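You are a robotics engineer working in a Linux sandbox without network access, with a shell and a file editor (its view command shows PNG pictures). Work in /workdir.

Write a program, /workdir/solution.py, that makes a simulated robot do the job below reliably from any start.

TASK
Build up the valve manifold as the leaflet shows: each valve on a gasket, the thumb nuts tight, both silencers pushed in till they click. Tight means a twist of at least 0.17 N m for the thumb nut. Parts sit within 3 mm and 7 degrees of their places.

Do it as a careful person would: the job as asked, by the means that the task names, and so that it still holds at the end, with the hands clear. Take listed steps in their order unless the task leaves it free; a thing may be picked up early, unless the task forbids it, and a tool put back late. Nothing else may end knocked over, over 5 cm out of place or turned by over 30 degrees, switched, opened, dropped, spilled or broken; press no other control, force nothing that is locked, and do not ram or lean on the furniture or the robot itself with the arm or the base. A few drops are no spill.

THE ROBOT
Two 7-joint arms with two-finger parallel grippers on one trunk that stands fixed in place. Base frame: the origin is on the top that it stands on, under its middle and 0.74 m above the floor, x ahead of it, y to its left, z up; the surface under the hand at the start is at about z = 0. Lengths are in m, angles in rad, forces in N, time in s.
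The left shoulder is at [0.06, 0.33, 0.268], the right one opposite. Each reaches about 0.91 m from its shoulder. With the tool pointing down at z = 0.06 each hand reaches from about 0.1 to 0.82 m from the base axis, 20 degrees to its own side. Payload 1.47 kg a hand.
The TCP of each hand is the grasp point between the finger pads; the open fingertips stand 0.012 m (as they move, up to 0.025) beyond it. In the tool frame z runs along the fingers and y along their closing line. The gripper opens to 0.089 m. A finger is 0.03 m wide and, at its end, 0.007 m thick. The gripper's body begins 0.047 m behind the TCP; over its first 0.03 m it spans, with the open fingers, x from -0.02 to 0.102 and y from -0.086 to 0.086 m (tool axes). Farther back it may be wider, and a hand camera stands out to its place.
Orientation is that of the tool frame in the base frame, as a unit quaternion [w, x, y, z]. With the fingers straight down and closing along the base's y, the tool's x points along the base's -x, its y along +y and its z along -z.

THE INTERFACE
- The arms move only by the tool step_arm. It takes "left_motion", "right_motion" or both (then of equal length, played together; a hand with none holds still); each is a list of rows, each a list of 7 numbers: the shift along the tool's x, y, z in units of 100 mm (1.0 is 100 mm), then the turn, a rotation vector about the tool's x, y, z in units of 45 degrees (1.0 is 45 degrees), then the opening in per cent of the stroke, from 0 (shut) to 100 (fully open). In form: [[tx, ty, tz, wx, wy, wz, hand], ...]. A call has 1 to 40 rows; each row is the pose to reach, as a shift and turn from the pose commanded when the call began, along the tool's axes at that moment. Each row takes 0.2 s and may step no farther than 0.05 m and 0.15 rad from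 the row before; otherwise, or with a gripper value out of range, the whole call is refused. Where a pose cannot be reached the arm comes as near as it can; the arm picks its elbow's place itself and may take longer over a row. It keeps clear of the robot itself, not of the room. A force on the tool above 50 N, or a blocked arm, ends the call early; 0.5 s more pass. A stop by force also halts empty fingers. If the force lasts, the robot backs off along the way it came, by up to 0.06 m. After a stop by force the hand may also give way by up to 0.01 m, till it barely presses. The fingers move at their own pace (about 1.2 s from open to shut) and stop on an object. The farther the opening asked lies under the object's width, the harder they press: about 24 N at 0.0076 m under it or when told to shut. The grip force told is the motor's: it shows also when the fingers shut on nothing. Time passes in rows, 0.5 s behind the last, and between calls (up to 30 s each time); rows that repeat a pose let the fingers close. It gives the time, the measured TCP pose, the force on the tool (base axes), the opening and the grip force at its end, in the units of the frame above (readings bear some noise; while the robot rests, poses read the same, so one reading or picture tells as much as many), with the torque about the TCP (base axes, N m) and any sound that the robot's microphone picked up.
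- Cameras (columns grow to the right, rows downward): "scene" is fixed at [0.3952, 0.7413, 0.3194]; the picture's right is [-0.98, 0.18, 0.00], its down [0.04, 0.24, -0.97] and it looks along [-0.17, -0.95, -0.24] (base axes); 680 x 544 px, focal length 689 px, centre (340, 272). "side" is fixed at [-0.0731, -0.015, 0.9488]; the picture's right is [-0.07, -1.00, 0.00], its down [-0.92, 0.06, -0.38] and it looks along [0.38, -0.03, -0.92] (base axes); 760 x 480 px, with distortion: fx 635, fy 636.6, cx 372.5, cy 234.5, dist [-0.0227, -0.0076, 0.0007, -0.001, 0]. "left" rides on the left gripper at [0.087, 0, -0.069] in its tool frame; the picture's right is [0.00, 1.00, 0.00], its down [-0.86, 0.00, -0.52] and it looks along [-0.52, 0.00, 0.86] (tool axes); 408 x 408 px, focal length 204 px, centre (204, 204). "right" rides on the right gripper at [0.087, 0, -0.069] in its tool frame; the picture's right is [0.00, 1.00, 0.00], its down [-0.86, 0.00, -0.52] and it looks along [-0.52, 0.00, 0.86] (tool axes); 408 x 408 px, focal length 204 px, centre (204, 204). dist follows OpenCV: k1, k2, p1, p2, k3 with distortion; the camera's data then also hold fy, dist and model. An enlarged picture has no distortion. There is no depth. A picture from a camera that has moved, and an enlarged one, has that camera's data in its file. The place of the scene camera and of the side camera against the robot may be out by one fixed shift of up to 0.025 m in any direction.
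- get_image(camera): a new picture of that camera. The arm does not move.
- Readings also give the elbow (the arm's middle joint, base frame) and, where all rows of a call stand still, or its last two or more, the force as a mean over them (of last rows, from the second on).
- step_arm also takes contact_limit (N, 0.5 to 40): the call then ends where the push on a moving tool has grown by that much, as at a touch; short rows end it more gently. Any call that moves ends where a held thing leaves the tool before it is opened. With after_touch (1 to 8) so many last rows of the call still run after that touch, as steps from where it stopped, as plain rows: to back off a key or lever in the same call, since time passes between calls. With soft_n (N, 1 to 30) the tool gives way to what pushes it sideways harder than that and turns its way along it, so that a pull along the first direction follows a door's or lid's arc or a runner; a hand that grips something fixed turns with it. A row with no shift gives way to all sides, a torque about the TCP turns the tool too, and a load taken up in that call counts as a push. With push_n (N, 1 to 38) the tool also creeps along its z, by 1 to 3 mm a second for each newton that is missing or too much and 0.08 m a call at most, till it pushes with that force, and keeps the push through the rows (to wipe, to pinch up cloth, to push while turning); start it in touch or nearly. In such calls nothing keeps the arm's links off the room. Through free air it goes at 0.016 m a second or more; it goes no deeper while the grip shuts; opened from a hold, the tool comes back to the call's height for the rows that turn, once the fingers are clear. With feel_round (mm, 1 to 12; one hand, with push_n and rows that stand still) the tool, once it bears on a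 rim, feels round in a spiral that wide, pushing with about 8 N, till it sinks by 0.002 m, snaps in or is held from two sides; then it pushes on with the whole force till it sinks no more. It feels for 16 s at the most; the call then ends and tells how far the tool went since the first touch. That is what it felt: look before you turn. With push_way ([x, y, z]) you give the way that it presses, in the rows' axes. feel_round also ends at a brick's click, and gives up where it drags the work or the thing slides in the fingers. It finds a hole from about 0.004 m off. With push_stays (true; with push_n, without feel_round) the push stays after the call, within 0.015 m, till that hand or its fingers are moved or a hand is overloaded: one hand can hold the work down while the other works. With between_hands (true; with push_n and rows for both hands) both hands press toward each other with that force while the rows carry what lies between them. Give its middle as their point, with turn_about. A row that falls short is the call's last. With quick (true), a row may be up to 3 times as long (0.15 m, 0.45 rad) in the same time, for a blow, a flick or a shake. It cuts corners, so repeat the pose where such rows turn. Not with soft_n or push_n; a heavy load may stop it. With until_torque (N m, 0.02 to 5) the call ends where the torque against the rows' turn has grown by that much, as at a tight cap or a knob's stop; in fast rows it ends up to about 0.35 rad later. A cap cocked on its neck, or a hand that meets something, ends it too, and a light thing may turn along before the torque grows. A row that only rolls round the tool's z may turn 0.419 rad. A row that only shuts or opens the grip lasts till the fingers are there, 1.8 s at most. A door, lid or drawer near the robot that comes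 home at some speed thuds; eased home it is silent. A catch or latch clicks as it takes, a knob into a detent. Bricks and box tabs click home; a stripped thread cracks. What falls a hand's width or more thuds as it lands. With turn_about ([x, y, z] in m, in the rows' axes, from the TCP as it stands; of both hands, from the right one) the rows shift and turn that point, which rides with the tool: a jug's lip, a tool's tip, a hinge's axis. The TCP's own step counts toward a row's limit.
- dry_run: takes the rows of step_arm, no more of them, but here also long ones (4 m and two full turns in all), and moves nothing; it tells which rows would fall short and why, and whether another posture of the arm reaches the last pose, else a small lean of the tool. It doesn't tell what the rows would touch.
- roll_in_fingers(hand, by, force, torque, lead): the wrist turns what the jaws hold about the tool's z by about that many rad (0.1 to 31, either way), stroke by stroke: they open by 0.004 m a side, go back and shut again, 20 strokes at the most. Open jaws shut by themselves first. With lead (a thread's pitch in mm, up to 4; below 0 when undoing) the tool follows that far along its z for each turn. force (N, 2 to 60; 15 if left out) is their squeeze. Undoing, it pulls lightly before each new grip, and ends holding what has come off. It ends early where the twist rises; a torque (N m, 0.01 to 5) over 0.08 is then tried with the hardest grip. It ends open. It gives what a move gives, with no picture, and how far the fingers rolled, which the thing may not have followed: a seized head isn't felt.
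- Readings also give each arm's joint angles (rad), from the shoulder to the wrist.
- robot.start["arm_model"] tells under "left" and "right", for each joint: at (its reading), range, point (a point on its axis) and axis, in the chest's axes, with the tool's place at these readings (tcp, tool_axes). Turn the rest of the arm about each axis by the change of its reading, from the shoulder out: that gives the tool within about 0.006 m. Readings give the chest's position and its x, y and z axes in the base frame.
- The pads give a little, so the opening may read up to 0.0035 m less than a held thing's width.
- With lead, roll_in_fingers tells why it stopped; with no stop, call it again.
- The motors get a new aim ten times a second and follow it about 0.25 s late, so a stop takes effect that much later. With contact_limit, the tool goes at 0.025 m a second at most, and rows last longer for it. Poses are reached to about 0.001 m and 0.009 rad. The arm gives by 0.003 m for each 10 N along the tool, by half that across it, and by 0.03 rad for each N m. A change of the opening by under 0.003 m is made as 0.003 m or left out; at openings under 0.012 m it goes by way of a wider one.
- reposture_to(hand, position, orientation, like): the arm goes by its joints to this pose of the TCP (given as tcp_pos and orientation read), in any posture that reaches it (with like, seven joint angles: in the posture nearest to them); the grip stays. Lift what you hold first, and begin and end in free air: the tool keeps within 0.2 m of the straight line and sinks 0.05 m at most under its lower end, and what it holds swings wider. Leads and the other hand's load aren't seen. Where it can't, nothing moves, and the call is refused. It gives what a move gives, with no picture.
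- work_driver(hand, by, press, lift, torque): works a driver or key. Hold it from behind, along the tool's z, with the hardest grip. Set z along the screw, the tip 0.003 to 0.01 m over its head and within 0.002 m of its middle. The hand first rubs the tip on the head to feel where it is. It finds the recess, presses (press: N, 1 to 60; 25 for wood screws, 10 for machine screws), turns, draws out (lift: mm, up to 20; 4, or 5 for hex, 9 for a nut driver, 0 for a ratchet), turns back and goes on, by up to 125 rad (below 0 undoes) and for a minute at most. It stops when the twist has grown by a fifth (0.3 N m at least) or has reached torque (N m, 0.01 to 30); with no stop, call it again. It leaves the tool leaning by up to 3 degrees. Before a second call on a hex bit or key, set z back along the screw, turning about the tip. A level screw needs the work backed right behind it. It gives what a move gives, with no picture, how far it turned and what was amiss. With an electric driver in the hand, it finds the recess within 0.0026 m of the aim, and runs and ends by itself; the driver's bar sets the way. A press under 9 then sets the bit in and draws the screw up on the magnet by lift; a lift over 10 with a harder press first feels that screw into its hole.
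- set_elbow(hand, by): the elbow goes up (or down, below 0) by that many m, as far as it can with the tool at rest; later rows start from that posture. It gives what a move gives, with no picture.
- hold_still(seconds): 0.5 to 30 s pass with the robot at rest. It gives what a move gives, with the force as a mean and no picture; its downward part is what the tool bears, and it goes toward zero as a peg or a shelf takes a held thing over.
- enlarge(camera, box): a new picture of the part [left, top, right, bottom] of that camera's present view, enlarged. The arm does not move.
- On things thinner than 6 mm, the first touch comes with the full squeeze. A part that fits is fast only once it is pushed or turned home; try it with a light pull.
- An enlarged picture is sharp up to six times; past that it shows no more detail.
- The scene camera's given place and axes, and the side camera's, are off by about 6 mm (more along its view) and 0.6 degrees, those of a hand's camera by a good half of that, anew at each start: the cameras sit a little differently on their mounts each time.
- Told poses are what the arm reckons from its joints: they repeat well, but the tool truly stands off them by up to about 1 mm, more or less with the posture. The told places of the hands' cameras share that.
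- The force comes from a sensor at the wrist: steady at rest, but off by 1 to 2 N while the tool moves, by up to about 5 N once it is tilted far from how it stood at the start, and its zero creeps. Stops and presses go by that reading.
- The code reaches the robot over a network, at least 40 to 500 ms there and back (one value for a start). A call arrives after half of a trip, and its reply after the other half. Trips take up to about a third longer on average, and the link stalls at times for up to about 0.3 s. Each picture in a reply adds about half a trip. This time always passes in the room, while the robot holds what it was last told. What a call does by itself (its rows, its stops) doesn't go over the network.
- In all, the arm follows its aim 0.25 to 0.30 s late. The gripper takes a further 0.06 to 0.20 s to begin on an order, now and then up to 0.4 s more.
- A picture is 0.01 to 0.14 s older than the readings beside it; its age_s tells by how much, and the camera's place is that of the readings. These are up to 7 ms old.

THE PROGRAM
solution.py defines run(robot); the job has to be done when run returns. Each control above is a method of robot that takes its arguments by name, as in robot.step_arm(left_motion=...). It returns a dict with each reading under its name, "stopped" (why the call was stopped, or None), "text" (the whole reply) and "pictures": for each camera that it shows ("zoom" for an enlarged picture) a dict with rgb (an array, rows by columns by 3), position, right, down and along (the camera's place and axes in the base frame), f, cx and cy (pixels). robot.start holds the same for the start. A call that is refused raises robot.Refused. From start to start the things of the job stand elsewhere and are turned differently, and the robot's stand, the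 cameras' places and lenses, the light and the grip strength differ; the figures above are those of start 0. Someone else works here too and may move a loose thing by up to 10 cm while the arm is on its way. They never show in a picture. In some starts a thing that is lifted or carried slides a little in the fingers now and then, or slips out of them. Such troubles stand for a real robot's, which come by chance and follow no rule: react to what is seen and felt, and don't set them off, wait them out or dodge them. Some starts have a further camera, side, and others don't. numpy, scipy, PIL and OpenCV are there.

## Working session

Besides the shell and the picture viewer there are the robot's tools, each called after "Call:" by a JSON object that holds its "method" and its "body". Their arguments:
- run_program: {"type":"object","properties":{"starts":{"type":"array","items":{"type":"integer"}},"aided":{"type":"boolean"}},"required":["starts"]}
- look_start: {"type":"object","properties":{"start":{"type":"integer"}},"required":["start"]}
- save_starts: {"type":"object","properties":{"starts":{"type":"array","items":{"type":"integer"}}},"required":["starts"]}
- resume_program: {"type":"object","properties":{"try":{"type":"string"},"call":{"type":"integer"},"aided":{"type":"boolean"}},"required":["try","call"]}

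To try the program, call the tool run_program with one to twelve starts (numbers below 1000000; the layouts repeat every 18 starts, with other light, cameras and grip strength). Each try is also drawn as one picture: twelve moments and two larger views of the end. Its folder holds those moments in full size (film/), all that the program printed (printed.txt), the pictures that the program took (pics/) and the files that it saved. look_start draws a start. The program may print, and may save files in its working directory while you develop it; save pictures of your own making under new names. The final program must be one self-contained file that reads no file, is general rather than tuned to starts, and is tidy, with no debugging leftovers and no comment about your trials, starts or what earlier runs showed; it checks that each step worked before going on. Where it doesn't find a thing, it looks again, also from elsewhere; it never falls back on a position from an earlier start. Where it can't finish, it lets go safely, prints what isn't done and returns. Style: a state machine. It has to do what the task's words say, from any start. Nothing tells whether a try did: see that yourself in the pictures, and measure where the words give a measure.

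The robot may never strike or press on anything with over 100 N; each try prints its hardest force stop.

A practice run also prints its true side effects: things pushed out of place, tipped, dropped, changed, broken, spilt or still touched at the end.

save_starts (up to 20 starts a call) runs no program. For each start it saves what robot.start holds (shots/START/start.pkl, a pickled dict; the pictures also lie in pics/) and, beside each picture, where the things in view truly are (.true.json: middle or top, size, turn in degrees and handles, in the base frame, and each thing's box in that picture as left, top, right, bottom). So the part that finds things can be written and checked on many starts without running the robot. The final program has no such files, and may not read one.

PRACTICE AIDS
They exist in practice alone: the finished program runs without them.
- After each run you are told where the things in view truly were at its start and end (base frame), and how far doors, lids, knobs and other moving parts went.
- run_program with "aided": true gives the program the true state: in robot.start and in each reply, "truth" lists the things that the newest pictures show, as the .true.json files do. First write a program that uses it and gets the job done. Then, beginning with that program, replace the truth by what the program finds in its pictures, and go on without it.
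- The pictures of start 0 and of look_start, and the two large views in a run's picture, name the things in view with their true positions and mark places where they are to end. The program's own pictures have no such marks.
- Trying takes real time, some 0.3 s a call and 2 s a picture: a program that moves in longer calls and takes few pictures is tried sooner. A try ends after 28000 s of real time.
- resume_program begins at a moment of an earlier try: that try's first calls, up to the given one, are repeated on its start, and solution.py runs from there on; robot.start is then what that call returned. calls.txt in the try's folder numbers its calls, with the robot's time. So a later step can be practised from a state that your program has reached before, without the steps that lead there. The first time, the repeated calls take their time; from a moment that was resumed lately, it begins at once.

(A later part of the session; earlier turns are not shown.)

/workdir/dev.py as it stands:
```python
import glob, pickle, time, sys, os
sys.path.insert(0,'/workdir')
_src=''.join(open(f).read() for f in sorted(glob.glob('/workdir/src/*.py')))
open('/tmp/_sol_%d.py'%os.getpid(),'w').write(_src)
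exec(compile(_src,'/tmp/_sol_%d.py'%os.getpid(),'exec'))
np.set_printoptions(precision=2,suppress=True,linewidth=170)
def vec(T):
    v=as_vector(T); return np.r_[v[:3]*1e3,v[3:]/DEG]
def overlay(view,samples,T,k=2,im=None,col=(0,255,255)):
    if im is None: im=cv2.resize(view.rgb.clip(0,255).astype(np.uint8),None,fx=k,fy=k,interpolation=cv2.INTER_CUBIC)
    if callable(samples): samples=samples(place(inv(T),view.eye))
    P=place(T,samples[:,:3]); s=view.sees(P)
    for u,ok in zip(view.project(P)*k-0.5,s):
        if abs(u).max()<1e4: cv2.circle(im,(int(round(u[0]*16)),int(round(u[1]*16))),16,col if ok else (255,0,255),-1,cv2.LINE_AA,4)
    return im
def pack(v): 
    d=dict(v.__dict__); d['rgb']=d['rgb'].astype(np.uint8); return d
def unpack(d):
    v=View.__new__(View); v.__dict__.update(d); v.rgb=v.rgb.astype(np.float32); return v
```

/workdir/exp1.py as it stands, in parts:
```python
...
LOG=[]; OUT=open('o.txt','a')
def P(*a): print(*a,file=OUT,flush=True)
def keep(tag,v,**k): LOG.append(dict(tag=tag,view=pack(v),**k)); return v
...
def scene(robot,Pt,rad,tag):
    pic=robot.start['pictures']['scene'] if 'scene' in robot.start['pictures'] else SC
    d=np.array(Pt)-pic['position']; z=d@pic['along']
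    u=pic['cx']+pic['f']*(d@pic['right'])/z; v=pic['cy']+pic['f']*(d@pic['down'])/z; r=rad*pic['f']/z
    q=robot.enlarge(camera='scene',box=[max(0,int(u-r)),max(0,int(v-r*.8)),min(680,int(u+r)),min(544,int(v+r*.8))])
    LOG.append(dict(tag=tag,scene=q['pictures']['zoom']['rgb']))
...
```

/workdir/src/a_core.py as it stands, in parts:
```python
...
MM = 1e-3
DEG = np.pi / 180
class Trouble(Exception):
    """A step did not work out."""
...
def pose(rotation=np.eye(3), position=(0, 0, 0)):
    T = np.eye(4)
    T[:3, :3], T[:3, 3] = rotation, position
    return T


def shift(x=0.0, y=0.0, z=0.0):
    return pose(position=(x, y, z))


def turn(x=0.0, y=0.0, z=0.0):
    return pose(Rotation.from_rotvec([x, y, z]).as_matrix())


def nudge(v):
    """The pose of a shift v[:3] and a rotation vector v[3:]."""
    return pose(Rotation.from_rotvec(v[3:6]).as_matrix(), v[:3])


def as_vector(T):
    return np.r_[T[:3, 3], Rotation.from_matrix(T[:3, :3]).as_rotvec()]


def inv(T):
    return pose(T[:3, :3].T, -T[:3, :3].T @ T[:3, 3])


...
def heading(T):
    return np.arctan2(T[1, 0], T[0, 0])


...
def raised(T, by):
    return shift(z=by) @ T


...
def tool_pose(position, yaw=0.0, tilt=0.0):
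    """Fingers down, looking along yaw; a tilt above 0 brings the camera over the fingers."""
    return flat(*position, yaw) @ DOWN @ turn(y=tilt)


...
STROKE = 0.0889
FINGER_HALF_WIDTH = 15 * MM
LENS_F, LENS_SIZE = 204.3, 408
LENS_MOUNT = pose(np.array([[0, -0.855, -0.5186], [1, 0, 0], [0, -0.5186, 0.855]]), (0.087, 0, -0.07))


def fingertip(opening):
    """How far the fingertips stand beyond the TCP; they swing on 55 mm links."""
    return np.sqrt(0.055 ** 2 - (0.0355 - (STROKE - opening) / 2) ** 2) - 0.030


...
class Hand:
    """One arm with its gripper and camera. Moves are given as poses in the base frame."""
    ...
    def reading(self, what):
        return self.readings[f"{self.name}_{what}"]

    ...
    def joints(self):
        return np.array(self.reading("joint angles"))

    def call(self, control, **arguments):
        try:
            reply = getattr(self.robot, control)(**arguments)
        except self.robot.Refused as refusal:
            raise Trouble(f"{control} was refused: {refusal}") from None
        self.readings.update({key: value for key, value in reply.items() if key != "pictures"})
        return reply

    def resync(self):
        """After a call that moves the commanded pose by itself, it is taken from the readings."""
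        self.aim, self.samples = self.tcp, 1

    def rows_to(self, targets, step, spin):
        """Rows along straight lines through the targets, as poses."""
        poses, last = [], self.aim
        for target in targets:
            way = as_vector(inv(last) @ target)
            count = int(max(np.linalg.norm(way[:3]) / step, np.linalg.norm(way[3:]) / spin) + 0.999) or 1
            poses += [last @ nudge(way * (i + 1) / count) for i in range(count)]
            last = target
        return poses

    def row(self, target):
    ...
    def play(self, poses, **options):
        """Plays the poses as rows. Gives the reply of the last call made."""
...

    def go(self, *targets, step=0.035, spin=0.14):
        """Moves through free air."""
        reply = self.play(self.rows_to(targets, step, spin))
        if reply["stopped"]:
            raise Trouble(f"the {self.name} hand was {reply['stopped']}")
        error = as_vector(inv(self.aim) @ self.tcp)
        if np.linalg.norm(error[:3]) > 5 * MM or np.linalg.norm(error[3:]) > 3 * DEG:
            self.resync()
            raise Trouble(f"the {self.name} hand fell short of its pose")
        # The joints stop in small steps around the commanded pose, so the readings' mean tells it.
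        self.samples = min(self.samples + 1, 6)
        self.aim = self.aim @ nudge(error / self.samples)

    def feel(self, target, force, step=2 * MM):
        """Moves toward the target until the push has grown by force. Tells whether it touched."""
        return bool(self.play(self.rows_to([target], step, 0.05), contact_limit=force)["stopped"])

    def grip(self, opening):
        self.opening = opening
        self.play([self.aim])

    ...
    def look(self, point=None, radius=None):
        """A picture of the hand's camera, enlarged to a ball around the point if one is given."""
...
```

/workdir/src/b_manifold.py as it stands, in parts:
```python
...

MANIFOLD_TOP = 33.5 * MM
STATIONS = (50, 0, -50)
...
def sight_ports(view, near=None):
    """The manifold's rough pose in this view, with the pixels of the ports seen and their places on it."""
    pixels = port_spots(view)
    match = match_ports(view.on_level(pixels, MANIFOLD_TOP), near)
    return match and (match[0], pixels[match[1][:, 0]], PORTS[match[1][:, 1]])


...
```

View /workdir/start0/pics/000_side.png

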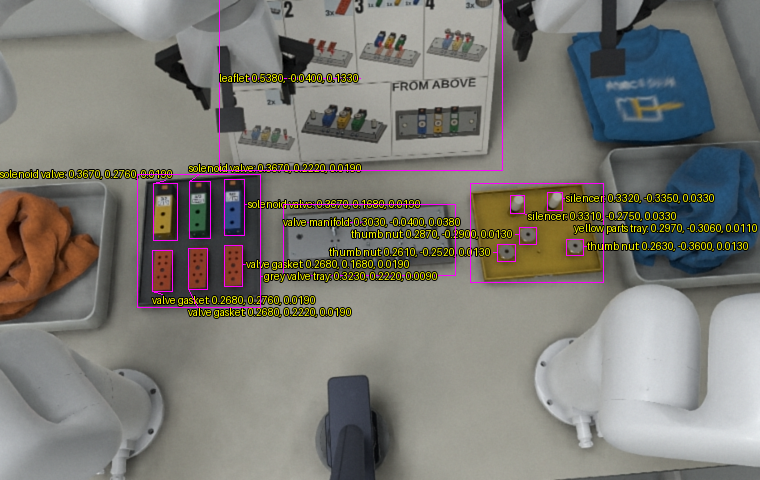

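View /workdir/start0/pics/000_scene.png

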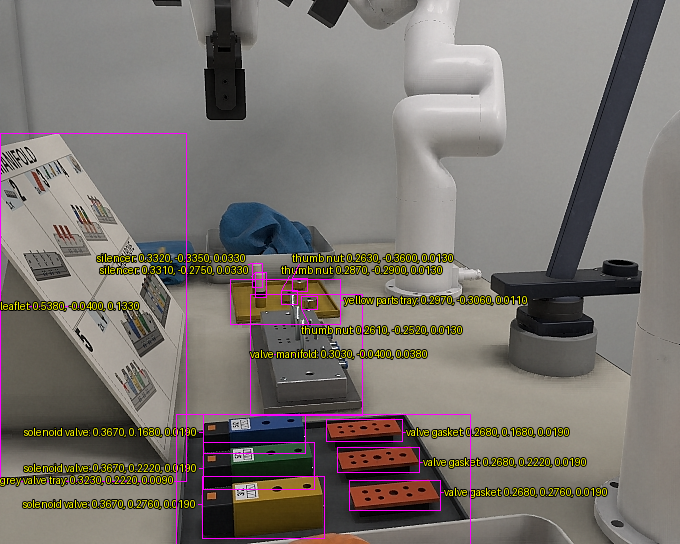

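```bash
cd /workdir && cat runs/011_start0/o.txt | cut -c1-300; head -5 runs/011_start0/calls.txt; tail -5 runs/011_start0/calls.txt; cat runs/010_start0/o.txt | cut -c1-300 | head -60
```

```text
free [-0.06, 0.02, -0.01] [(-166.0, 0.072)]
39.6 0.01 0.0241 23.8 [(-172.0, 0.072)]
33.9 -0.03 0.0241 24.7 
28.2 0.01 0.0241 23.8 
22.4 0.0 0.0241 24.0 [(171.0, 0.072)]
16.7 -0.03 0.0241 24.1 
10.8 0.01 0.0241 23.6 
5.3 -0.02 0.0241 24.1 [(154.0, 0.072)]
-0.4 -0.03 0.0241 23.9 
-0.4 -0.01 0.0241 24.1 
-0.4 -0.01 0.0241 24.0 [(148.0, 0.072)]
-0.4 -0.02 0.0241 23.9 
-0.4 -0.02 0.0241 24.0 
-0.4 -0.02 0.0241 24.0 [(148.0, 0.072)]
-0.4 -0.02 0.0241 24.0 
-0.4 -0.02 0.0241 23.7 
-0.4 -0.02 0.0241 23.3 [(148.0, 0.072)]
-0.4 -0.02 0.0241 24.1 
-0.4 -0.01 0.0241 24.0 
-0.4 -0.02 0.0241 23.7 [(148.0, 0.072)]
-0.4 -0.02 0.0241 24.2 
-0.4 -0.02 0.0241 23.7 
-0.4 -0.01 0.0241 23.7 [(148.0, 0.072)]
-0.4 -0.02 0.0241 23.6 
-0.4 -0.03 0.0241 24.2 
-0.4 -0.01 0.0241 24.1 [(148.0, 0.072)]
-0.4 -0.02 0.0241 24.2 
-0.4 -0.01 0.0241 24.0 
-0.4 -0.02 0.0241 24.1 [(148.0, 0.072)]
-0.4 -0.02 0.0241 24.3 
-0.4 -0.02 0.0241 23.9 
-0.4 -0.03 0.0241 23.7 [(148.0, 0.072)]
-0.4 -0.02 0.0241 24.0 
-0.4 -0.01 0.0241 24.4 
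-0.4 -0.02 0.0241 24.2 [(148.0, 0.072)]
-0.4 -0.02 0.0241 24.0 
-0.4 -0.01 0.0241 23.8 
-0.4 -0.02 0.0241 24.6 [(148.0, 0.072)]
-0.4 -0.02 0.0241 23.8 
-0.4 -0.02 0.0241 23.4 
-0.4 -0.02 0.0241 24.0 [(148.0, 0.072)]
-0.4 -0.03 0.0241 24.2 
-0.4 -0.01 0.0241 23.9 
-0.4 -0.02 0.0241 24.0 [(148.0, 0.072)]
-0.4 -0.02 0.0241 23.9 
-0.4 -0.02 0.0241 24.2 
-0.4 -0.02 0.0241 24.0 [(148.0, 0.072)]
-0.4 -0.02 0.0241 24.2 
-0.4 -0.02 0.0241 23.8 
-0.4 -0.03 0.0241 24.0 [(148.0, 0.072)]
-0.4 -0.02 0.0241 24.1 
-0.4 -0.03 0.0241 24.0 
-0.4 -0.02 0.0241 23.7 [(148.0, 0.072)]
-0.4 -0.01 0.0241 24.1 
-0.4 -0.02 0.0241 24.0 
-0.4 -0.02 0.0241 24.2 [(148.0, 0.072)]
-0.4 -0.03 0.0241 24.4 
-0.4 -0.02 0.0241 23.8 
-0.4 -0.02 0.0241 24.3 [(148.0, 0.072)]
-0.4 -0.03 0.0241 24.1 
-0.4 -0.03 0.0241 23.7 
[(148.0, 0.072)]
1 3.2 s step_arm
2 3.4 s enlarge
3 4.3 s step_arm
4 6.1 s step_arm
5 8.2 s step_arm
202 326.8 s step_arm
203 327.6 s step_arm
204 328.8 s step_arm
205 328.9 s get_image
206 331.7 s step_arm
[{'name': 'thumb nut', 'centre': [0.303, -0.09, 0.072], 'size': [0.024, 0.024, 0.016], 'yaw': 73.0, 'tilt': 0, 'foot_top_z': [0.064, 0.08]}, {'name': 'thumb nut', 'centre': [0.287, -0.29, 0.013], 'size': [0.024, 0.024, 0.016], 'yaw': -3.0, 'tilt': 0, 'foot_top_z': [0.005, 0.021]}, {'name': 'thumb nu
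free (array([-0.08, -0.02, -0.01]), [-0.23, 0.34, 0.19])
shut (array([-0.14, -0.01, -0.01]), [-0.51, -0.18, 0.66]) 0.0241 23.8
0.2  | 0]] | stopped in row 3 (right hand): the torque grew by the amount asked; the commanded pose is now the measured one [-0.05, -0.03, -0.14] (array([-0.17,  0.  , -0.05]), [-0.32, 0.4, 0.59]) -1.4163791917742374
 open (array([-0.09, -0.04, -0.02]), [-0.16, 0.53, 0.18])
0.3  | 0]] [-0.1, 0.02, 0.1] (array([-0.15,  0.  ,  0.09]), [0.04, 0.58, 0.61]) -16.72590929221777
 open (array([-0.11, -0.01, -0.01]), [0.05, 0.61, 0.4])
0.6  | 0]] [-0.09, -0.04, 0.14] (array([-0.12,  0.02,  0.06]), [0.03, 0.37, 0.61]) -17.089876602934257
 open (array([-0.08, -0.01, -0.01]), [-0.08, 0.54, 0.26])
1.0  | 0]] [-0.1, 0.02, 0.15] (array([-0.03,  0.03,  0.07]), [-0.03, 0.38, 0.33]) -17.021438865454396
 open (array([-0.09, -0.02, -0.01]), [-0.04, 0.52, 0.08])
sil 0.0161
3  | 0]] | stopped in row 8 (right hand): the force on the tool changed by as much as was asked; the commanded pose now lies on the row's line, as far along as the tool got [-0.06 -0.   -1.96 -0.15  0.    0.15] (array([-0.1 , -0.04, -0.02]), [-0.33, 0.19, 0.37])
6  | 0]] | stopped in row 4 (right hand): the force on the tool changed by as much as was asked; the commanded pose now lies on the row's line, as far along as the tool got [ 0.04 -0.1  -2.06 -0.15  0.    0.15] (array([-0.1 , -0.02, -0.02]), [-0.48, 0.23, 0.59])
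10  | 0]] | stopped in row 5 (right hand): the force on the tool changed by as much as was asked; the commanded pose now lies on the row's line, as far along as the tool got [ 0.25 -0.09 -2.26 -0.04 -0.11  0.15] (array([-0.2 , -0.04, -0.02]), [-0.32, -0.99, 0.34])
15  | 0]] | stopped in row 18 (right hand): the force on the tool changed by as much as was asked; the commanded pose now lies on the row's line, as far along as the tool got [ -0.36  -0.43 -14.06  -0.38   0.11   0.15] (array([-0.19, -0.06, -0.03]), [-0.52, -2.36, 1.63])
20  | 0]] | heard: snap | stopped in row 9 (right hand): the force on the tool changed by as much as was asked; the commanded pose now lies on the row's line, as far along as the tool got [ -0.14  -1.12 -15.56  -0.27  -0.11   0.15] (array([-0.2 , -0.08,  0.01]), [-0.67, -3.81, 2.66])
25  | 0]] | stopped in row 10 (right hand): the force on the tool changed by as much as was asked; the commanded pose now lies on the row's line, as far along as the tool got [  0.27  -0.79 -16.56   0.19  -0.23  -0.43] (array([-0.22, -0.08, -0.01]), [3.36, -2.71, -2.22])
30  | 02, 0.0001, 1.0]] [  0.14  -0.79 -16.56   0.08   0.12  -0.08] (array([-0.46,  0.09,  0.02]), [-5.15, -11.31, 20.8])
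35  | 02, 0.0001, 1.0]] [  0.14  -0.69 -16.56   0.19   0.12  -0.08] (array([-0.45,  0.07,  0.01]), [-5.15, -11.28, 20.76])
pull  | 0]] | stopped in row 11 (right hand): the force on the tool changed by as much as was asked; the commanded pose now lies on the row's line, as far along as the tool got [  0.15  -0.79 -16.56   0.08   0.    -0.08] (array([-0.19, -0.08,  0.02]), [2.21, -5.97, 1.61])
93.58469533920288
```

```bash
cd /workdir && cat > solution.py <<'EOF'
exec(open('/workdir/exp1.py').read())
def run(robot):
    rd={k:v for k,v in robot.start.items() if k!='pictures'}
    L,R=Hand(robot,'left',rd),Hand(robot,'right',rd)
    L.correction,R.correction,ML,MR=pickle.load(open('/workdir/runs/007_start0/cal.pkl','rb'))
    MR=shift(0.0002,0,-0.001)@MR
    h=R; t0=time.time()
    def extra(r): return r['text'].split('time_s')[0]+' | '+r['text'].split('chest axes')[1][50:].replace('\n',' | ')
    def yaw():
        r=robot.get_image(camera='right'); T=r['truth']['things'] if isinstance(r['truth'],dict) else r['truth']
        return [(t['yaw'],t['centre'][2]) for t in T if 'nut' in t['name'] and t['centre'][2]>.05]
    try:
        S=MR@shift(0,-0.05,0.031); G=shift(z=0.006+fingertip(0.024))@DOWN
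        def to(y):
            cur=heading(inv(S)@h.aim@inv(G))%(2*np.pi)
            h.go(*[S@turn(z=cur+(y-cur)*(i+1)/3)@G for i in range(3)],spin=0.14); h.go(h.aim)
        h.go(raised(h.aim,0.003)); to(270*DEG)
        P('free',h.reading('ft_torque'),yaw(),h.joints); h.grip(0)
        for i in range(50):
            st=0.14 if i<10 else 0.035
            h.play([h.aim@turn(z=st)]*1)
            P(round(heading(inv(S)@h.tcp@inv(G))/DEG,1),h.reading('ft_torque')[2],h.width,h.reading('grasp_force'),yaw() if i%2==0 else '')
        h.grip(0.036); P(yaw())
        for tq in(0.2,0.25,0.3,0.4,0.6,0.9):
            to(220*DEG)
            r=h.call('roll_in_fingers',hand='right',by=1.5,force=15,torque=tq,lead=0.1); h.resync(); h.opening=h.width
            P(tq,extra(r),r['time_s'],vec(inv(S@G)@h.tcp),yaw(),h.joints)
        P(time.time()-t0)
    finally:
        pickle.dump(LOG,open('log.pkl','wb'))
EOF
```

```text
(no output)
```

Call:
{"method": "resume_program", "body": {"try": "009_start0", "call": 118, "aided": true}}

```text
start 0: the program ran to its end; ended at 414 s after 106 calls; force stops 0; side effects: none; picture: runs/012_start0/film.png
truly, at the start (base frame, m): valve gasket middle [0.268, 0.276, 0.019], turned -90.0 degrees; solenoid valve middle [0.367, 0.168, 0.019], turned -90.0 degrees; valve gasket middle [0.268, 0.222, 0.019], turned -90.0 degrees; solenoid valve middle [0.367, 0.276, 0.019], turned -90.0 degrees; valve gasket middle [0.268, 0.168, 0.019], turned -90.0 degrees; solenoid valve middle [0.367, 0.222, 0.019], turned -90.0 degrees; thumb nut middle [0.261, -0.252, 0.013], turned 91.0 degrees; thumb nut middle [0.287, -0.29, 0.013], turned -3.0 degrees; thumb nut middle [0.263, -0.36, 0.013], turned 91.0 degrees;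 silencer middle [0.331, -0.275, 0.033], turned 91.0 degrees; silencer middle [0.332, -0.335, 0.033], turned 91.0 degrees; leaflet middle [0.538, -0.04, 0.133], turned -90.0 degrees; valve manifold middle [0.303, -0.04, 0.038], turned -90.0 degrees; grey valve tray middle [0.323, 0.222, 0.009], turned -90.0 degrees; yellow parts tray middle [0.297, -0.306, 0.011], turned -89.0 degrees
truly, at the end (base frame, m): valve gasket middle [0.303, 0.01, 0.035], turned -90.0 degrees; solenoid valve middle [0.313, 0.01, 0.05], turned -90.0 degrees; valve gasket middle [0.303, -0.04, 0.035], turned -90.0 degrees; solenoid valve middle [0.313, -0.04, 0.05], turned -90.0 degrees; valve gasket middle [0.303, -0.09, 0.034], turned -90.0 degrees; solenoid valve middle [0.313, -0.09, 0.05], turned -90.0 degrees; thumb nut middle [0.303, -0.09, 0.072], turned 67.0 degrees; silencer middle [0.331, -0.275, 0.033], turned 91.0 degrees; silencer middle [0.332, -0.335, 0.033], turned 91.0 degrees; valve manifold middle [0.303, -0.04, 0.038], turned -90.0 degrees; leaflet middle [0.538, -0.04, 0.133], turned -90.0 degrees; yellow parts tray middle [0.297, -0.306, 0.011], turned -89.0 degrees; orange t-shirt middle [0.302, 0.491, 0.04], its own corners (two of the hem, then the upper outer ends) [[0.346, 0.432, 0.006], [0.298, 0.468, 0.005], [0.308, 0.59, 0.005], [0.385, 0.452, 0.005]], the middle of its top edge [0.295, 0.516, 0.061], 17% lying open; grey valve tray middle [0.323, 0.222, 0.009], turned -90.0 degrees; shirt basket middle [0.3, 0.495, 0.025], turned -90.0 degrees
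```

```bash
cd /workdir && cat runs/012_start0/o.txt | cut -c1-400
```

```text
free [-0.11, -0.05, -0.02] [(-166.0, 0.072)] [ 0.41 -0.21  0.38  2.68  0.13  0.66 -0.89]
-97.7 0.0 0.0241 23.8 [(-174.0, 0.072)]
-105.9 -0.01 0.0241 24.7 
-113.9 -0.01 0.0241 23.8 [(170.0, 0.072)]
-122.1 -0.02 0.0241 23.9 
-130.1 0.0 0.0241 24.1 [(153.0, 0.072)]
-137.9 -0.02 0.0241 24.1 
-145.9 0.0 0.0241 24.1 [(138.0, 0.072)]
-154.1 0.01 0.0241 23.6 
-161.9 -0.01 0.0241 24.0 [(122.0, 0.072)]
-169.9 0.01 0.0241 23.9 
-172.1 0.01 0.0241 23.9 [(112.0, 0.072)]
-173.9 0.02 0.0241 23.8 
-176.2 0.01 0.0241 24.2 [(107.0, 0.072)]
-178.0 0.02 0.0241 24.0 
179.9 0.02 0.0241 23.5 [(103.0, 0.072)]
177.7 -0.01 0.0241 23.9 
176.1 0.03 0.0241 23.7 [(100.0, 0.072)]
174.2 0.03 0.0241 23.8 
171.8 0.05 0.0241 23.4 [(95.0, 0.072)]
169.9 0.04 0.0241 23.8 
168.0 0.06 0.0241 23.6 [(92.0, 0.072)]
165.9 0.06 0.0241 24.0 
163.9 0.09 0.0241 24.0 [(88.0, 0.072)]
161.8 0.06 0.0241 24.2 
160.0 0.13 0.0241 23.5 [(84.0, 0.072)]
158.4 0.11 0.0241 23.9 
156.1 0.14 0.0241 23.9 [(80.0, 0.072)]
154.3 0.13 0.0241 24.1 
152.0 0.14 0.0241 24.3 [(78.0, 0.072)]
150.1 0.14 0.0241 22.9 
148.0 0.18 0.0245 23.8 [(76.0, 0.072)]
145.8 0.17 0.0245 23.9 
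143.9 0.13 0.0245 23.5 [(75.0, 0.072)]
142.1 0.1 0.0245 23.9 
140.0 0.08 0.0245 23.8 [(75.0, 0.072)]
138.1 0.12 0.0245 24.1 
136.0 0.09 0.0241 24.7 [(75.0, 0.072)]
133.9 0.12 0.0241 24.0 
132.0 0.15 0.0241 24.2 [(74.0, 0.072)]
130.1 0.16 0.0241 24.0 
128.3 0.17 0.0241 24.5 [(74.0, 0.072)]
126.0 0.18 0.0241 23.6 
124.2 0.21 0.0245 24.0 [(73.0, 0.072)]
121.7 0.15 0.0245 24.5 
119.9 0.15 0.0245 23.5 [(73.0, 0.072)]
118.0 0.12 0.0245 23.5 
116.0 0.13 0.0245 23.5 [(72.0, 0.072)]
114.0 0.07 0.0245 24.0 
111.9 0.0 0.0245 24.0 [(72.0, 0.072)]
109.9 0.06 0.0241 23.9 
[(72.0, 0.072)]
0.2  | 0]] | fingers rolled: 0.75 | strokes: 2 | stopped: the twist at the wrist rose to the torque asked for 344.5 [  -0.11   -0.45    0.11   -0.16    0.06 -168.44] [(71.0, 0.072)] [ 0.22 -0.23  0.58  2.67  0.2   0.67  0.83]
0.25  | 0]] | fingers rolled: 1.501 | strokes: 3 365.0 [   0.39   -0.15    0.41   -0.27   -0.1  -129.84] [(70.0, 0.072)] [ 0.2  -0.23  0.6   2.67  0.21  0.67  1.49]
0.3  | 0]] | fingers rolled: 1.501 | strokes: 2 378.0 [   0.29   -0.25    0.01    0.02    0.04 -133.74] [(69.0, 0.072)] [ 0.21 -0.23  0.59  2.67  0.2   0.67  1.44]
0.4  | 0]] | fingers rolled: 1.501 | strokes: 2 390.4 [   0.19   -0.35    0.11    0.31    0.19 -134.5 ] [(68.0, 0.072)] [ 0.22 -0.23  0.58  2.68  0.19  0.67  1.44]
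0.6  | 0]] | fingers rolled: 1.501 | strokes: 2 402.6 [   0.29   -0.25    0.01   -0.42   -0.1  -133.99] [(67.0, 0.072)] [ 0.23 -0.23  0.57  2.67  0.21  0.67  1.42]
0.9  | 0]] | fingers rolled: 1.501 | strokes: 2 414.1 [  -0.11   -0.55   -0.89   -0.13    0.34 -133.84] [(67.0, 0.072)] [ 0.23 -0.23  0.57  2.67  0.2   0.68  1.44]
177.22178745269775
```

```bash
cd /workdir && cat > solution.py <<'EOF'
exec(open('/workdir/exp1.py').read())
def run(robot):
    rd={k:v for k,v in robot.start.items() if k!='pictures'}
    L,R=Hand(robot,'left',rd),Hand(robot,'right',rd)
    L.correction,R.correction,ML,MR=pickle.load(open('/workdir/runs/007_start0/cal.pkl','rb'))
    MR=shift(0.0002,0,-0.001)@MR
    h=R; t0=time.time()
    def extra(r): return r['text'].split('time_s')[0]+' | '+r['text'].split('chest axes')[1][50:].replace('\n',' | ')
    def yaw():
        r=robot.get_image(camera='right'); T=r['truth']['things'] if isinstance(r['truth'],dict) else r['truth']
        return [(t['yaw'],t['centre'][2]) for t in T if 'nut' in t['name'] and t['centre'][2]>.05]
    try:
        S=MR@shift(0,-0.05,0.031); G=shift(z=0.006+fingertip(0.024))@DOWN
        def to(y,dz=0):
            cur=heading(inv(S)@h.aim@inv(G))%(2*np.pi)
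            h.go(*[S@shift(z=dz)@turn(z=cur+(y-cur)*(i+1)/3)@G for i in range(3)],spin=0.14); h.go(h.aim)
        h.go(raised(h.aim,0.003))
        for st,n,dz in((0.41,8,0),(0.41,8,0),(0.41,8,0),(0.2,16,0),(0.08,30,0),(0.41,8,-0.004),(0.2,16,-0.004),(0.08,30,-0.004),(0.41,8,0.004),(0.2,16,0.004)):
            to(270*DEG,dz); h.grip(0)
            r=h.play([h.aim@turn(z=st*(i+1)) for i in range(n)])
            P(st,n,dz,extra(r),h.reading('ft_torque'),h.width,h.reading('grasp_force'),yaw(),h.joints[6],r['time_s'])
            h.grip(0.036); P(yaw())
        P(time.time()-t0)
    finally:
        pickle.dump(LOG,open('log.pkl','wb'))
EOF
```

```text
(no output)
```

Call:
{"method": "resume_program", "body": {"try": "009_start0", "call": 118, "aided": true}}

```text
start 0: the program ran to its end; ended at 398 s after 71 calls; force stops 0; side effects: none; picture: runs/013_start0/film.png
truly, at the start (base frame, m): valve gasket middle [0.268, 0.276, 0.019], turned -90.0 degrees; solenoid valve middle [0.367, 0.168, 0.019], turned -90.0 degrees; valve gasket middle [0.268, 0.222, 0.019], turned -90.0 degrees; solenoid valve middle [0.367, 0.276, 0.019], turned -90.0 degrees; valve gasket middle [0.268, 0.168, 0.019], turned -90.0 degrees; solenoid valve middle [0.367, 0.222, 0.019], turned -90.0 degrees; thumb nut middle [0.261, -0.252, 0.013], turned 91.0 degrees; thumb nut middle [0.287, -0.29, 0.013], turned -3.0 degrees; thumb nut middle [0.263, -0.36, 0.013], turned 91.0 degrees; silencer middle [0.331, -0.275, 0.033], turned 91.0 degrees; silencer middle [0.332, -0.335, 0.033], turned 91.0 degrees; leaflet middle [0.538, -0.04, 0.133], turned -90.0 degrees; valve manifold middle [0.303, -0.04, 0.038], turned -90.0 degrees; grey valve tray middle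 [0.323, 0.222, 0.009], turned -90.0 degrees; yellow parts tray middle [0.297, -0.306, 0.011], turned -89.0 degrees
truly, at the end (base frame, m): valve gasket middle [0.303, 0.01, 0.035], turned -90.0 degrees; solenoid valve middle [0.313, 0.01, 0.05], turned -90.0 degrees; solenoid valve middle [0.313, -0.04, 0.05], turned -90.0 degrees; valve gasket middle [0.302, -0.09, 0.034], turned -90.0 degrees; solenoid valve middle [0.313, -0.09, 0.05], turned -90.0 degrees; thumb nut middle [0.303, -0.09, 0.072], turned 61.0 degrees; thumb nut middle [0.263, -0.36, 0.013], turned 91.0 degrees; silencer middle [0.331, -0.275, 0.033], turned 91.0 degrees; silencer middle [0.332, -0.335, 0.033], turned 91.0 degrees; valve manifold middle [0.303, -0.04, 0.038], turned -90.0 degrees; leaflet middle [0.538, -0.04, 0.133], turned -90.0 degrees; yellow parts tray middle [0.297, -0.306, 0.011], turned -89.0 degrees; orange t-shirt middle [0.302, 0.491, 0.04], its own corners (two of the hem, then the upper outer ends) [[0.346, 0.432, 0.006], [0.298, 0.468, 0.005], [0.308, 0.59, 0.005], [0.385, 0.452, 0.005]], the middle of its top edge [0.295, 0.516, 0.061], 17% lying open; grey valve tray middle [0.323, 0.222, 0.009], turned -90.0 degrees; shirt basket middle [0.3, 0.495, 0.025], turned -90.0 degrees
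```

```bash
cd /workdir && cat runs/013_start0/o.txt | cut -c1-400; tail -3 runs/013_start0/printed.txt
```

```text
0.41 8 0  | 0]] [-0.11, -0.05, 0.11] 0.0241 23.7 [(69.0, 0.072)] 2.241 282.7
[(69.0, 0.072)]
0.41 8 0  | 0]] [-0.04, -0.12, -0.08] 0.0241 23.9 [(67.0, 0.072)] 2.241 294.7
[(67.0, 0.072)]
0.41 8 0  | 0]] [-0.11, -0.04, 0.07] 0.0241 23.7 [(66.0, 0.072)] 2.251 306.7
[(66.0, 0.072)]
0.2 16 0  | 0.0, 1.0]] [-0.13, -0.02, 0.03] 0.0245 24.0 [(65.0, 0.072)] 2.166 320.1
[(65.0, 0.072)]
0.08 30 0  | 0]] [-0.07, 0.03, 0.1] 0.0245 24.1 [(64.0, 0.072)] 1.426 336.2
[(64.0, 0.072)]
0.41 8 -0.004  | 0]] [-0.09, -0.1, 0.15] 0.0241 24.1 [(64.0, 0.072)] 2.258 346.0
[(64.0, 0.072)]
0.2 16 -0.004  | 0]] [-0.05, 0.0, 0.15] 0.0245 23.8 [(63.0, 0.072)] 2.178 358.5
[(63.0, 0.072)]
0.08 30 -0.004  | 0]] [-0.04, -0.12, 0.15] 0.0245 24.6 [(62.0, 0.072)] 1.44 374.1
[(62.0, 0.072)]
0.41 8 0.004  | 0]] [-0.09, 0.04, 0.13] 0.0245 24.5 [(62.0, 0.072)] 2.238 384.0
[(62.0, 0.072)]
0.2 16 0.004  | 0]] [-0.09, 0.0, 0.18] 0.0245 23.6 [(61.0, 0.072)] 2.178 396.8
[(61.0, 0.072)]
113.77067112922668
```

```bash
cd /workdir && python3 - <<'EOF'
import re
s=open('src/a_core.py').read()
old=s[s.index("    def go(self, *targets"):s.index("    def feel(self")]
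new='''    def go(self, *targets, step=0.04, spin=0.14, settle=2):
        """Moves through free air."""
        poses = self.rows_to(targets, step, spin)
        reply = self.play(poses + poses[-1:] * settle)
        if reply["stopped"]:
            raise Trouble(f"the {self.name} hand was stopped: {reply['stopped']}")
        error = as_vector(inv(self.aim) @ self.tcp)
        if np.linalg.norm(error[:3]) > 6 * MM or np.linalg.norm(error[3:]) > 3 * DEG:
            self.resync()
            raise Trouble(f"the {self.name} hand fell short of its pose")
        if settle:  # The joints stop in small steps around the commanded pose, so the readings' mean tells it.
            self.samples = min(self.samples + 1, 6)
            self.aim = self.aim @ nudge(error / self.samples)

    def swing(self, start, target):
        """Poses from start to target that turn the wrist the way its joint allows."""
        def turned(T):
            return (self.side * np.arctan2(-T[0, 1], T[1, 1]) - WRIST_RANGE[0] + 0.5) % (2 * np.pi) + WRIST_RANGE[0] - 0.5

        yaws = self.side * np.array([turned(start), turned(target)])
        first, last = (turn(z=-yaw) @ pose(T[:3, :3]) for yaw, T in zip(yaws, (start, target)))
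        tilt, count = as_vector(inv(first) @ last), int(abs(yaws[1] - yaws[0]) / 0.7) + 1
        return [shift(*((1 - s) * start[:3, 3] + s * target[:3, 3])) @ turn(z=(1 - s) * yaws[0] + s * yaws[1]) @ first @ nudge(s * tilt)
                for s in np.arange(1, count + 1) / count]

    def travel(self, target, height=0.0, **options):
        """Goes up to the height if it is lower, across, and down to the target."""
        up, over = (raised(T, max(0.0, height - T[2, 3])) for T in (self.aim, target))
        path = [up] * (up[2, 3] > self.aim[2, 3]) + self.swing(up, over) + [target] * (over[2, 3] > target[2, 3])
        self.go(*path, **options)

    def go_home(self):
        """Takes up the usual posture, high above the hand's own side."""
        self.go(raised(self.aim, max(0.0, HOME_HEIGHT - self.aim[2, 3])), settle=0)
        self.call("reposture_to", hand=self.name, position=[0.3, self.side * 0.33, HOME_HEIGHT], orientation=[0, 0, 1, 0], like=POSTURE)
        self.resync()

'''
s=s.replace(old,new)
s=s.replace('''LENS_F, LENS_SIZE = 204.3, 408
''','''LENS_F, LENS_SIZE = 204.3, 408
WRIST_RANGE = (-15 * DEG, 290 * DEG)  # the yaws that a hand can take, counted toward its own side
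HOME_HEIGHT = 0.32
POSTURE = [0.7, -0.6, -0.35, 2.3, -0.25, 1.3, -2.6]
''')
open('src/a_core.py','w').write(s)
s=open('src/b_manifold.py').read().replace('33.5 * MM','33 * MM')
open('src/b_manifold.py','w').write(s)
import pickle,numpy as np
for i in range(18):
    d=pickle.load(open(f'shots/{i}/start.pkl','rb'))
    print(i,d['left_tcp_pos'],np.round(d['left_joint angles'],2),d['right_tcp_pos'],np.round(d['right_joint angles'],2))
print([j['range'] for j in d['arm_model']['left']['joints']] if 'joints' in d['arm_model']['left'] else d['arm_model']['left'])
EOF
```

```text
0 [0.3794, 0.0968, 0.3047] [ 0.86 -0.29 -0.2   2.11 -0.06  1.31 -2.46] [0.3774, -0.2686, 0.3664] [ 1.29 -0.77 -0.68  2.09 -0.46  1.68 -2.44]
1 [0.5103, 0.0126, 0.3283] [ 0.27  0.28  0.42  1.43 -0.11  1.46 -2.45] [0.1984, -0.7057, 0.3114] [-1.28 -0.27  0.06  2.08  0.02  1.33  1.91]
2 [0.4015, 0.2301, 0.2628] [ 1.3  -0.65 -0.82  2.31 -0.47  1.33 -2.42] [0.3788, -0.0984, 0.3648] [ 0.92 -0.29 -0.24  1.94 -0.07  1.49 -2.45]
3 [0.403, 0.228, 0.2882] [ 0.65 -0.43 -0.3   2.27 -0.13  1.29 -2.73] [0.4255, -0.1841, 0.3062] [ 1.45 -0.5  -0.86  2.1  -0.38  1.4  -2.42]
4 [0.4462, 0.1218, 0.2771] [ 0.9  -0.14 -0.38  2.04 -0.05  1.23 -2.6 ] [0.3761, -0.2693, 0.3063] [ 1.25 -0.82 -0.73  2.28 -0.51  1.53 -2.42]
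5 [0.4084, 0.2172, 0.2714] [ 0.65 -0.39 -0.29  2.28 -0.12  1.24 -2.72] [0.3743, -0.1165, 0.345] [ 1.07 -0.36 -0.38  2.04 -0.13  1.44 -2.42]
6 [0.4497, 0.2504, 0.3171] [ 1.2  -0.44 -0.82  2.06 -0.32  1.4  -2.65] [0.3573, -0.1611, 0.3559] [ 1.12 -0.52 -0.44  2.11 -0.21  1.51 -2.4 ]
7 [0.4813, 0.1042, 0.3053] [ 0.4  -0.    0.09  1.83  0.    1.32 -2.65] [0.4103, -0.2143, 0.3197] [ 1.38 -0.6  -0.8   2.13 -0.42  1.47 -2.42]
8 [0.3823, 0.0825, 0.3433] [ 0.65 -0.25  0.01  1.97  0.    1.42 -2.49] [0.5495, -0.3306, 0.3427] [ 1.83 -0.5  -1.48  1.64 -0.5   1.55 -2.77]
9 [0.3809, 0.0922, 0.3016] [ 0.85 -0.28 -0.18  2.11 -0.05  1.3  -2.46] [0.4043, -0.2247, 0.2746] [ 1.35 -0.65 -0.83  2.27 -0.47  1.37 -2.41]
10 [0.3904, 0.2486, 0.3218] [ 1.42 -0.8  -0.8   2.18 -0.54  1.58 -2.34] [0.3718, -0.1245, 0.3341] [ 1.   -0.38 -0.34  2.09 -0.13  1.42 -2.44]
11 [0.3195, -0.0257, 0.3662] [ 0.83 -0.12  0.1   1.78  0.01  1.48 -2.21] [0.2012, -0.7049, 0.366] [-1.2  -0.26 -0.01  1.91 -0.    1.49  1.93]
12 [0.4579, -0.0643, 0.2363] [ 0.66  0.3   0.14  1.64 -0.04  1.21 -2.33] [0.195, -0.7071, 0.3315] [-1.16 -0.27 -0.06  2.02 -0.02  1.39  1.93]
13 [0.3655, 0.1407, 0.322] [ 1.07 -0.45 -0.41  2.16 -0.18  1.4  -2.41] [0.3616, -0.1498, 0.3592] [ 1.   -0.46 -0.35  2.07 -0.15  1.5  -2.44]
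14 [0.3882, 0.0543, 0.3267] [ 0.62 -0.18  0.07  1.95  0.02  1.36 -2.46] [0.4882, -0.4292, 0.3269] [-1.04 -0.19  0.73  1.9   0.13  1.38  2.8 ]
15 [0.5003, 0.0735, 0.3518] [ 0.09  0.13  0.47  1.55 -0.06  1.48 -2.57] [0.4059, -0.2739, 0.2834] [ 1.46 -0.89 -0.91  2.25 -0.66  1.55 -2.34]
16 [0.4182, 0.1984, 0.2973] [ 0.67 -0.34 -0.27  2.17 -0.1   1.3  -2.7 ] [0.4599, -0.2022, 0.2608] [ 1.63 -0.52 -1.12  2.12 -0.48  1.3  -2.44]
17 [0.4624, -0.015, 0.3396] [ 0.55  0.19  0.18  1.49 -0.04  1.46 -2.41] [0.0702, -0.7306, 0.2616] [-1.51 -0.25 -0.03  2.21 -0.01  1.19  1.6 ]
{'at': [0.54681, 0.18727, 0.1857, 1.4947, -0.03508, 1.46346, -2.4089], 'range': [[-3.05433, 3.05433], [-2.02458, 2.05949], [-3.05433, 3.05433], [-0.05236, 3.15905], [-3.05433, 3.05433], [-1.65806, 3.10669], [-3.05433, 3.05433]], 'point': [[0.06, 0.33, 0.0], [0.06, 0.33, 0.0], [0.1066, 0.3016, 0.2879], [0.1449, 0.267, 0.2783], [0.4059, 0.0356, 0.3184], [0.4059, 0.0356, 0.3184], [0.4624, -0.0152, 0.2213]], 'axis': [[0.0, 0.0, -1.0], [0.52, 0.8542, 0.0], [-0.1591, 0.0968, -0.9825], [0.6659, 0.7452, -0.0344], [-0.7388, 0.6652, 0.1078], [0.6691, 0.7431, 0.0005], [0.0002, -0.0008, 1.0]], 'slides': [False, False, False, False, False, False, False], 'tcp': [0.4624, -0.0151, 0.0715], 'tool_axes': [[-1.0, 0.0003, 0.0002], [0.0003, 1.0, 0.0008], [-0.0002, 0.0008, -1.0]]}
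```

```bash
cd /workdir && sed -i 's/^POSTURE = .*/POSTURE = [1.3, -0.9, -0.8, 2.3, -0.6, 1.55, -2.4]/' src/a_core.py && sed -i 's/position=\[0.3, self.side \* 0.33, HOME_HEIGHT\]/position=[0.34, self.side * 0.28, HOME_HEIGHT]/' src/a_core.py && cat > solution.py <<'EOF'
exec(open('/workdir/exp1.py').read())
def run(robot):
    rd={k:v for k,v in robot.start.items() if k!='pictures'}
    L,R=Hand(robot,'left',rd),Hand(robot,'right',rd)
    t0=time.time(); TR={}
    def things(r):
        T=r['truth']; return T['things'] if isinstance(T,dict) else T
    def note(r):
        for t in things(r): TR[(t['name'],tuple(np.round(t['centre'],2)))]=t
    note(robot.start)
    def shot(h,tag,*a,**k):
        v=h.look(*a); note(rd); keep(tag,v,truth=things(rd),hand=h.name,**k); P(tag,rd['time_s'],h.joints,v.rgb.shape); return v
    def over(p,height,yaw=0,tilt=31*DEG):
        T=tool_pose((0,0,0),yaw,tilt); C=T@LENS_MOUNT
        return shift(*(np.array(p)-C[:3,2]*height-C[:3,3]))@T
    try:
        L.go_home(); P(L.joints,rd['time_s']); R.go_home(); P(R.joints,rd['time_s'])
        R.grip(0); P('grip',R.reading('grasp_force')); R.grip(STROKE); L.grip(0); P('grip',L.reading('grasp_force')); L.grip(STROKE)
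        R.travel(over((0.28,-0.04,0.033),0.33,0,25*DEG))
        v=shot(R,'find',(0.28,-0.04,0.033),0.19); s=sight_ports(v); P('ports',s and (len(s[1]),vec(s[0])))
        m=[t for t in TR.values() if 'manifold' in t['name']][0]['centre']; m=np.array([m[0],m[1],0.033])
        R.travel(over(m+(0.17,0,0.02),0.25,0,-12*DEG)); shot(R,'leaflet',m+(0.17,0,0.02),0.17)
        p=m+(0,-0.26,-0.02)
        R.travel(over(p,0.27,-20*DEG,25*DEG)); shot(R,'yellow',p,0.14); shot(R,'yellow_wide')
        parts=[t for t in TR.values() if 'nut' in t['name'] or 'silencer' in t['name']]
        for t in parts:
            c=np.array(t['centre']); R.travel(tool_pose(c+(0,0,0.085),-30*DEG)); shot(R,'close',c,0.035,part=t)
        R.travel(tool_pose((0.3,-0.36,0.28),-30*DEG),settle=0)
        p=m+(0.02,0.26,-0.02)
        L.travel(over(p,0.27,0,25*DEG)); shot(L,'grey',p,0.14); shot(L,'grey_wide')
        P(time.time()-t0)
    finally:
        pickle.dump(LOG,open('log.pkl','wb')); pickle.dump(list(TR.values()),open('truth.pkl','wb'))
EOF
```

```text
(no output)
```

Call:
{"method": "run_program", "body": {"starts": [19,20], "aided": true}}

```text
start 19: the program crashed; ended at 18 s after 8 calls; force stops 0; side effects: none; picture: runs/014_start19/film.png
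truly, at the start (base frame, m): valve gasket middle [0.266, 0.178, 0.019], turned -90.0 degrees; solenoid valve middle [0.366, 0.07, 0.019], turned -90.0 degrees; valve gasket middle [0.267, 0.124, 0.019], turned -90.0 degrees; solenoid valve middle [0.365, 0.178, 0.019], turned -90.0 degrees; valve gasket middle [0.267, 0.07, 0.019], turned -90.0 degrees; solenoid valve middle [0.366, 0.124, 0.019], turned -90.0 degrees; thumb nut middle [0.264, -0.347, 0.013], turned 93.0 degrees; thumb nut middle [0.277, -0.392, 0.013], turned 51.0 degrees; thumb nut middle [0.269, -0.455, 0.013], turned 93.0 degrees; silencer middle [0.319, -0.351, 0.013], turned -148.0 degrees; silencer middle [0.338, -0.428, 0.033], turned 93.0 degrees; leaflet middle [0.538, -0.14, 0.133], turned -90.0 degrees; blue t-shirt middle [0.302, -0.669, 0.04], its own corners (two of the hem, then the upper outer ends) [[0.347, -0.728, 0.006], [0.299, -0.692, 0.005], [0.309, -0.57, 0.005], [0.385, -0.708, 0.005]], the middle of its top edge [0.295, -0.644, 0.061], 17% lying open; shirt basket middle [0.3, -0.665, 0.025], turned -90.0 degrees; grey valve tray middle [0.322, 0.124, 0.009], turned -90.0 degrees; valve manifold middle [0.303, -0.14, 0.038], turned -90.0 degrees
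truly, at the end (base frame, m): valve gasket middle [0.266, 0.178, 0.019], turned -90.0 degrees; solenoid valve middle [0.366, 0.07, 0.019], turned -90.0 degrees; valve gasket middle [0.267, 0.124, 0.019], turned -90.0 degrees; solenoid valve middle [0.365, 0.178, 0.019], turned -90.0 degrees; valve gasket middle [0.267, 0.07, 0.019], turned -90.0 degrees; solenoid valve middle [0.366, 0.124, 0.019], turned -90.0 degrees; thumb nut middle [0.264, -0.347, 0.013], turned 93.0 degrees; thumb nut middle [0.277, -0.392, 0.013], turned 51.0 degrees; thumb nut middle [0.269, -0.455, 0.013], turned 93.0 degrees; silencer middle [0.319, -0.351, 0.013], turned -148.0 degrees; silencer middle [0.338, -0.428, 0.033], turned 93.0 degrees; orange t-shirt middle [0.302, 0.391, 0.04], its own corners (two of the hem, then the upper outer ends) [[0.346, 0.332, 0.006], [0.298, 0.368, 0.005], [0.308, 0.49, 0.005], [0.385, 0.352, 0.005]], the middle of its top edge [0.295, 0.416, 0.061], 17% lying open; shirt basket middle [0.3, 0.395, 0.025], turned -90.0 degrees; leaflet middle [0.538, -0.14, 0.133], turned -90.0 degrees; valve manifold middle [0.303, -0.14, 0.038], turned -90.0 degrees; yellow parts tray middle [0.302, -0.4, 0.011], turned -87.0 degrees
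Traceback (most recent call last):
  File "solution.py", line 19, in run
    R.travel(over((0.28,-0.04,0.033),0.33,0,25*DEG))
    ~~~~~~~~^^^^^^^^^^^^^^^^^^^^^^^^^^^^^^^^^^^^^^^^
  File "/tmp/_sol_1986.py", line 260, in travel
    path = [up] * (up[2, 3] > self.aim[2, 3]) + self.swing(up, over) + [target] * (over[2, 3] > target[2, 3])
           ~~~~~^~~~~~~~~~~~~~~~~~~~~~~~~~~~~
TypeError: can't multiply sequence by non-int of type 'numpy.bool'

start 20: the program crashed; ended at 15 s after 8 calls; force stops 0; side effects: none; picture: runs/014_start20/film.png
truly, at the start (base frame, m): valve gasket middle [0.268, 0.376, 0.019], turned -90.0 degrees; solenoid valve middle [0.367, 0.268, 0.019], turned -90.0 degrees; valve gasket middle [0.268, 0.322, 0.019], turned -90.0 degrees; solenoid valve middle [0.367, 0.376, 0.019], turned -90.0 degrees; valve gasket middle [0.268, 0.268, 0.019], turned -90.0 degrees; solenoid valve middle [0.367, 0.322, 0.019], turned -90.0 degrees; thumb nut middle [0.278, -0.146, 0.013], turned 162.0 degrees; thumb nut middle [0.254, -0.195, 0.013], turned 162.0 degrees; thumb nut middle [0.33, -0.257, 0.013], turned -64.0 degrees; silencer middle [0.354, -0.158, 0.013], turned -96.0 degrees; silencer middle [0.327, -0.208, 0.013], turned 15.0 degrees; leaflet middle [0.538, 0.06, 0.133], turned -90.0 degrees; grey valve tray middle [0.323, 0.322, 0.009], turned -90.0 degrees; valve manifold middle [0.303, 0.06, 0.038], turned -90.0 degrees; yellow parts tray middle [0.303, -0.202, 0.011], turned -90.0 degrees; orange t-shirt middle [0.301, 0.591, 0.04], its own corners (two of the hem, then the upper outer ends) [[0.346, 0.532, 0.006], [0.298, 0.568, 0.005], [0.308, 0.69, 0.005], [0.385, 0.552, 0.005]], the middle of its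 top edge [0.295, 0.616, 0.061], 17% lying open
truly, at the end (base frame, m): valve gasket middle [0.268, 0.376, 0.019], turned -90.0 degrees; solenoid valve middle [0.367, 0.268, 0.019], turned -90.0 degrees; valve gasket middle [0.268, 0.322, 0.019], turned -90.0 degrees; solenoid valve middle [0.367, 0.376, 0.019], turned -90.0 degrees; valve gasket middle [0.268, 0.268, 0.019], turned -90.0 degrees; solenoid valve middle [0.367, 0.322, 0.019], turned -90.0 degrees; thumb nut middle [0.278, -0.146, 0.013], turned 162.0 degrees; thumb nut middle [0.254, -0.195, 0.013], turned 162.0 degrees; thumb nut middle [0.33, -0.257, 0.013], turned -64.0 degrees; silencer middle [0.354, -0.158, 0.013], turned -96.0 degrees; silencer middle [0.327, -0.208, 0.013], turned 15.0 degrees; grey valve tray middle [0.323, 0.322, 0.009], turned -90.0 degrees; yellow parts tray middle [0.303, -0.202, 0.011], turned -90.0 degrees; blue t-shirt middle [0.302, -0.469, 0.04], its own corners (two of the hem, then the upper outer ends) [[0.347, -0.528, 0.006], [0.298, -0.492, 0.005], [0.309, -0.37, 0.005], [0.385, -0.508, 0.005]], the middle of its top edge [0.295, -0.444, 0.061], 17% lying open; shirt basket middle [0.3, -0.465, 0.025], turned -90.0 degrees; leaflet middle [0.538, 0.06, 0.133], turned -90.0 degrees
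Traceback (most recent call last):
  File "solution.py", line 19, in run
    R.travel(over((0.28,-0.04,0.033),0.33,0,25*DEG))
    ~~~~~~~~^^^^^^^^^^^^^^^^^^^^^^^^^^^^^^^^^^^^^^^^
  File "/tmp/_sol_1978.py", line 260, in travel
    path = [up] * (up[2, 3] > self.aim[2, 3]) + self.swing(up, over) + [target] * (over[2, 3] > target[2, 3])
           ~~~~~^~~~~~~~~~~~~~~~~~~~~~~~~~~~~
TypeError: can't multiply sequence by non-int of type 'numpy.bool'
```

```bash
cd /workdir && python3 - <<'EOF'
s=open('src/a_core.py').read()
s=s.replace('''        path = [up] * (up[2, 3] > self.aim[2, 3]) + self.swing(up, over) + [target] * (over[2, 3] > target[2, 3])
        self.go(*path, **options)
''','''        self.go(up, *self.swing(up, over), target, **options)
''')
s=s.replace('''            count = int(max(np.linalg.norm(way[:3]) / step, np.linalg.norm(way[3:]) / spin) + 0.999) or 1
            poses += [last @ nudge(way * (i + 1) / count) for i in range(count)]
            last = target
        return poses
''','''            count = int(max(np.linalg.norm(way[:3]) / step, np.linalg.norm(way[3:]) / spin) + 0.999)
            poses += [last @ nudge(way * (i + 1) / count) for i in range(count)]
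            last = target
        return poses or [last]
''')
open('src/a_core.py','w').write(s)
EOF
cat runs/014_start19/o.txt runs/014_start20/o.txt
```

```text
[ 1.23 -0.95 -0.65  2.32 -0.51  1.65 -2.37] 2.9
[ 1.23 -0.94 -0.64  2.32 -0.51  1.64 -2.37] 9.4
grip 18.0
grip 22.5
[ 1.26 -0.97 -0.65  2.32 -0.53  1.66 -2.34] 2.2
[ 1.23 -0.95 -0.64  2.33 -0.51  1.64 -2.37] 5.6
grip 18.1
grip 18.2
```

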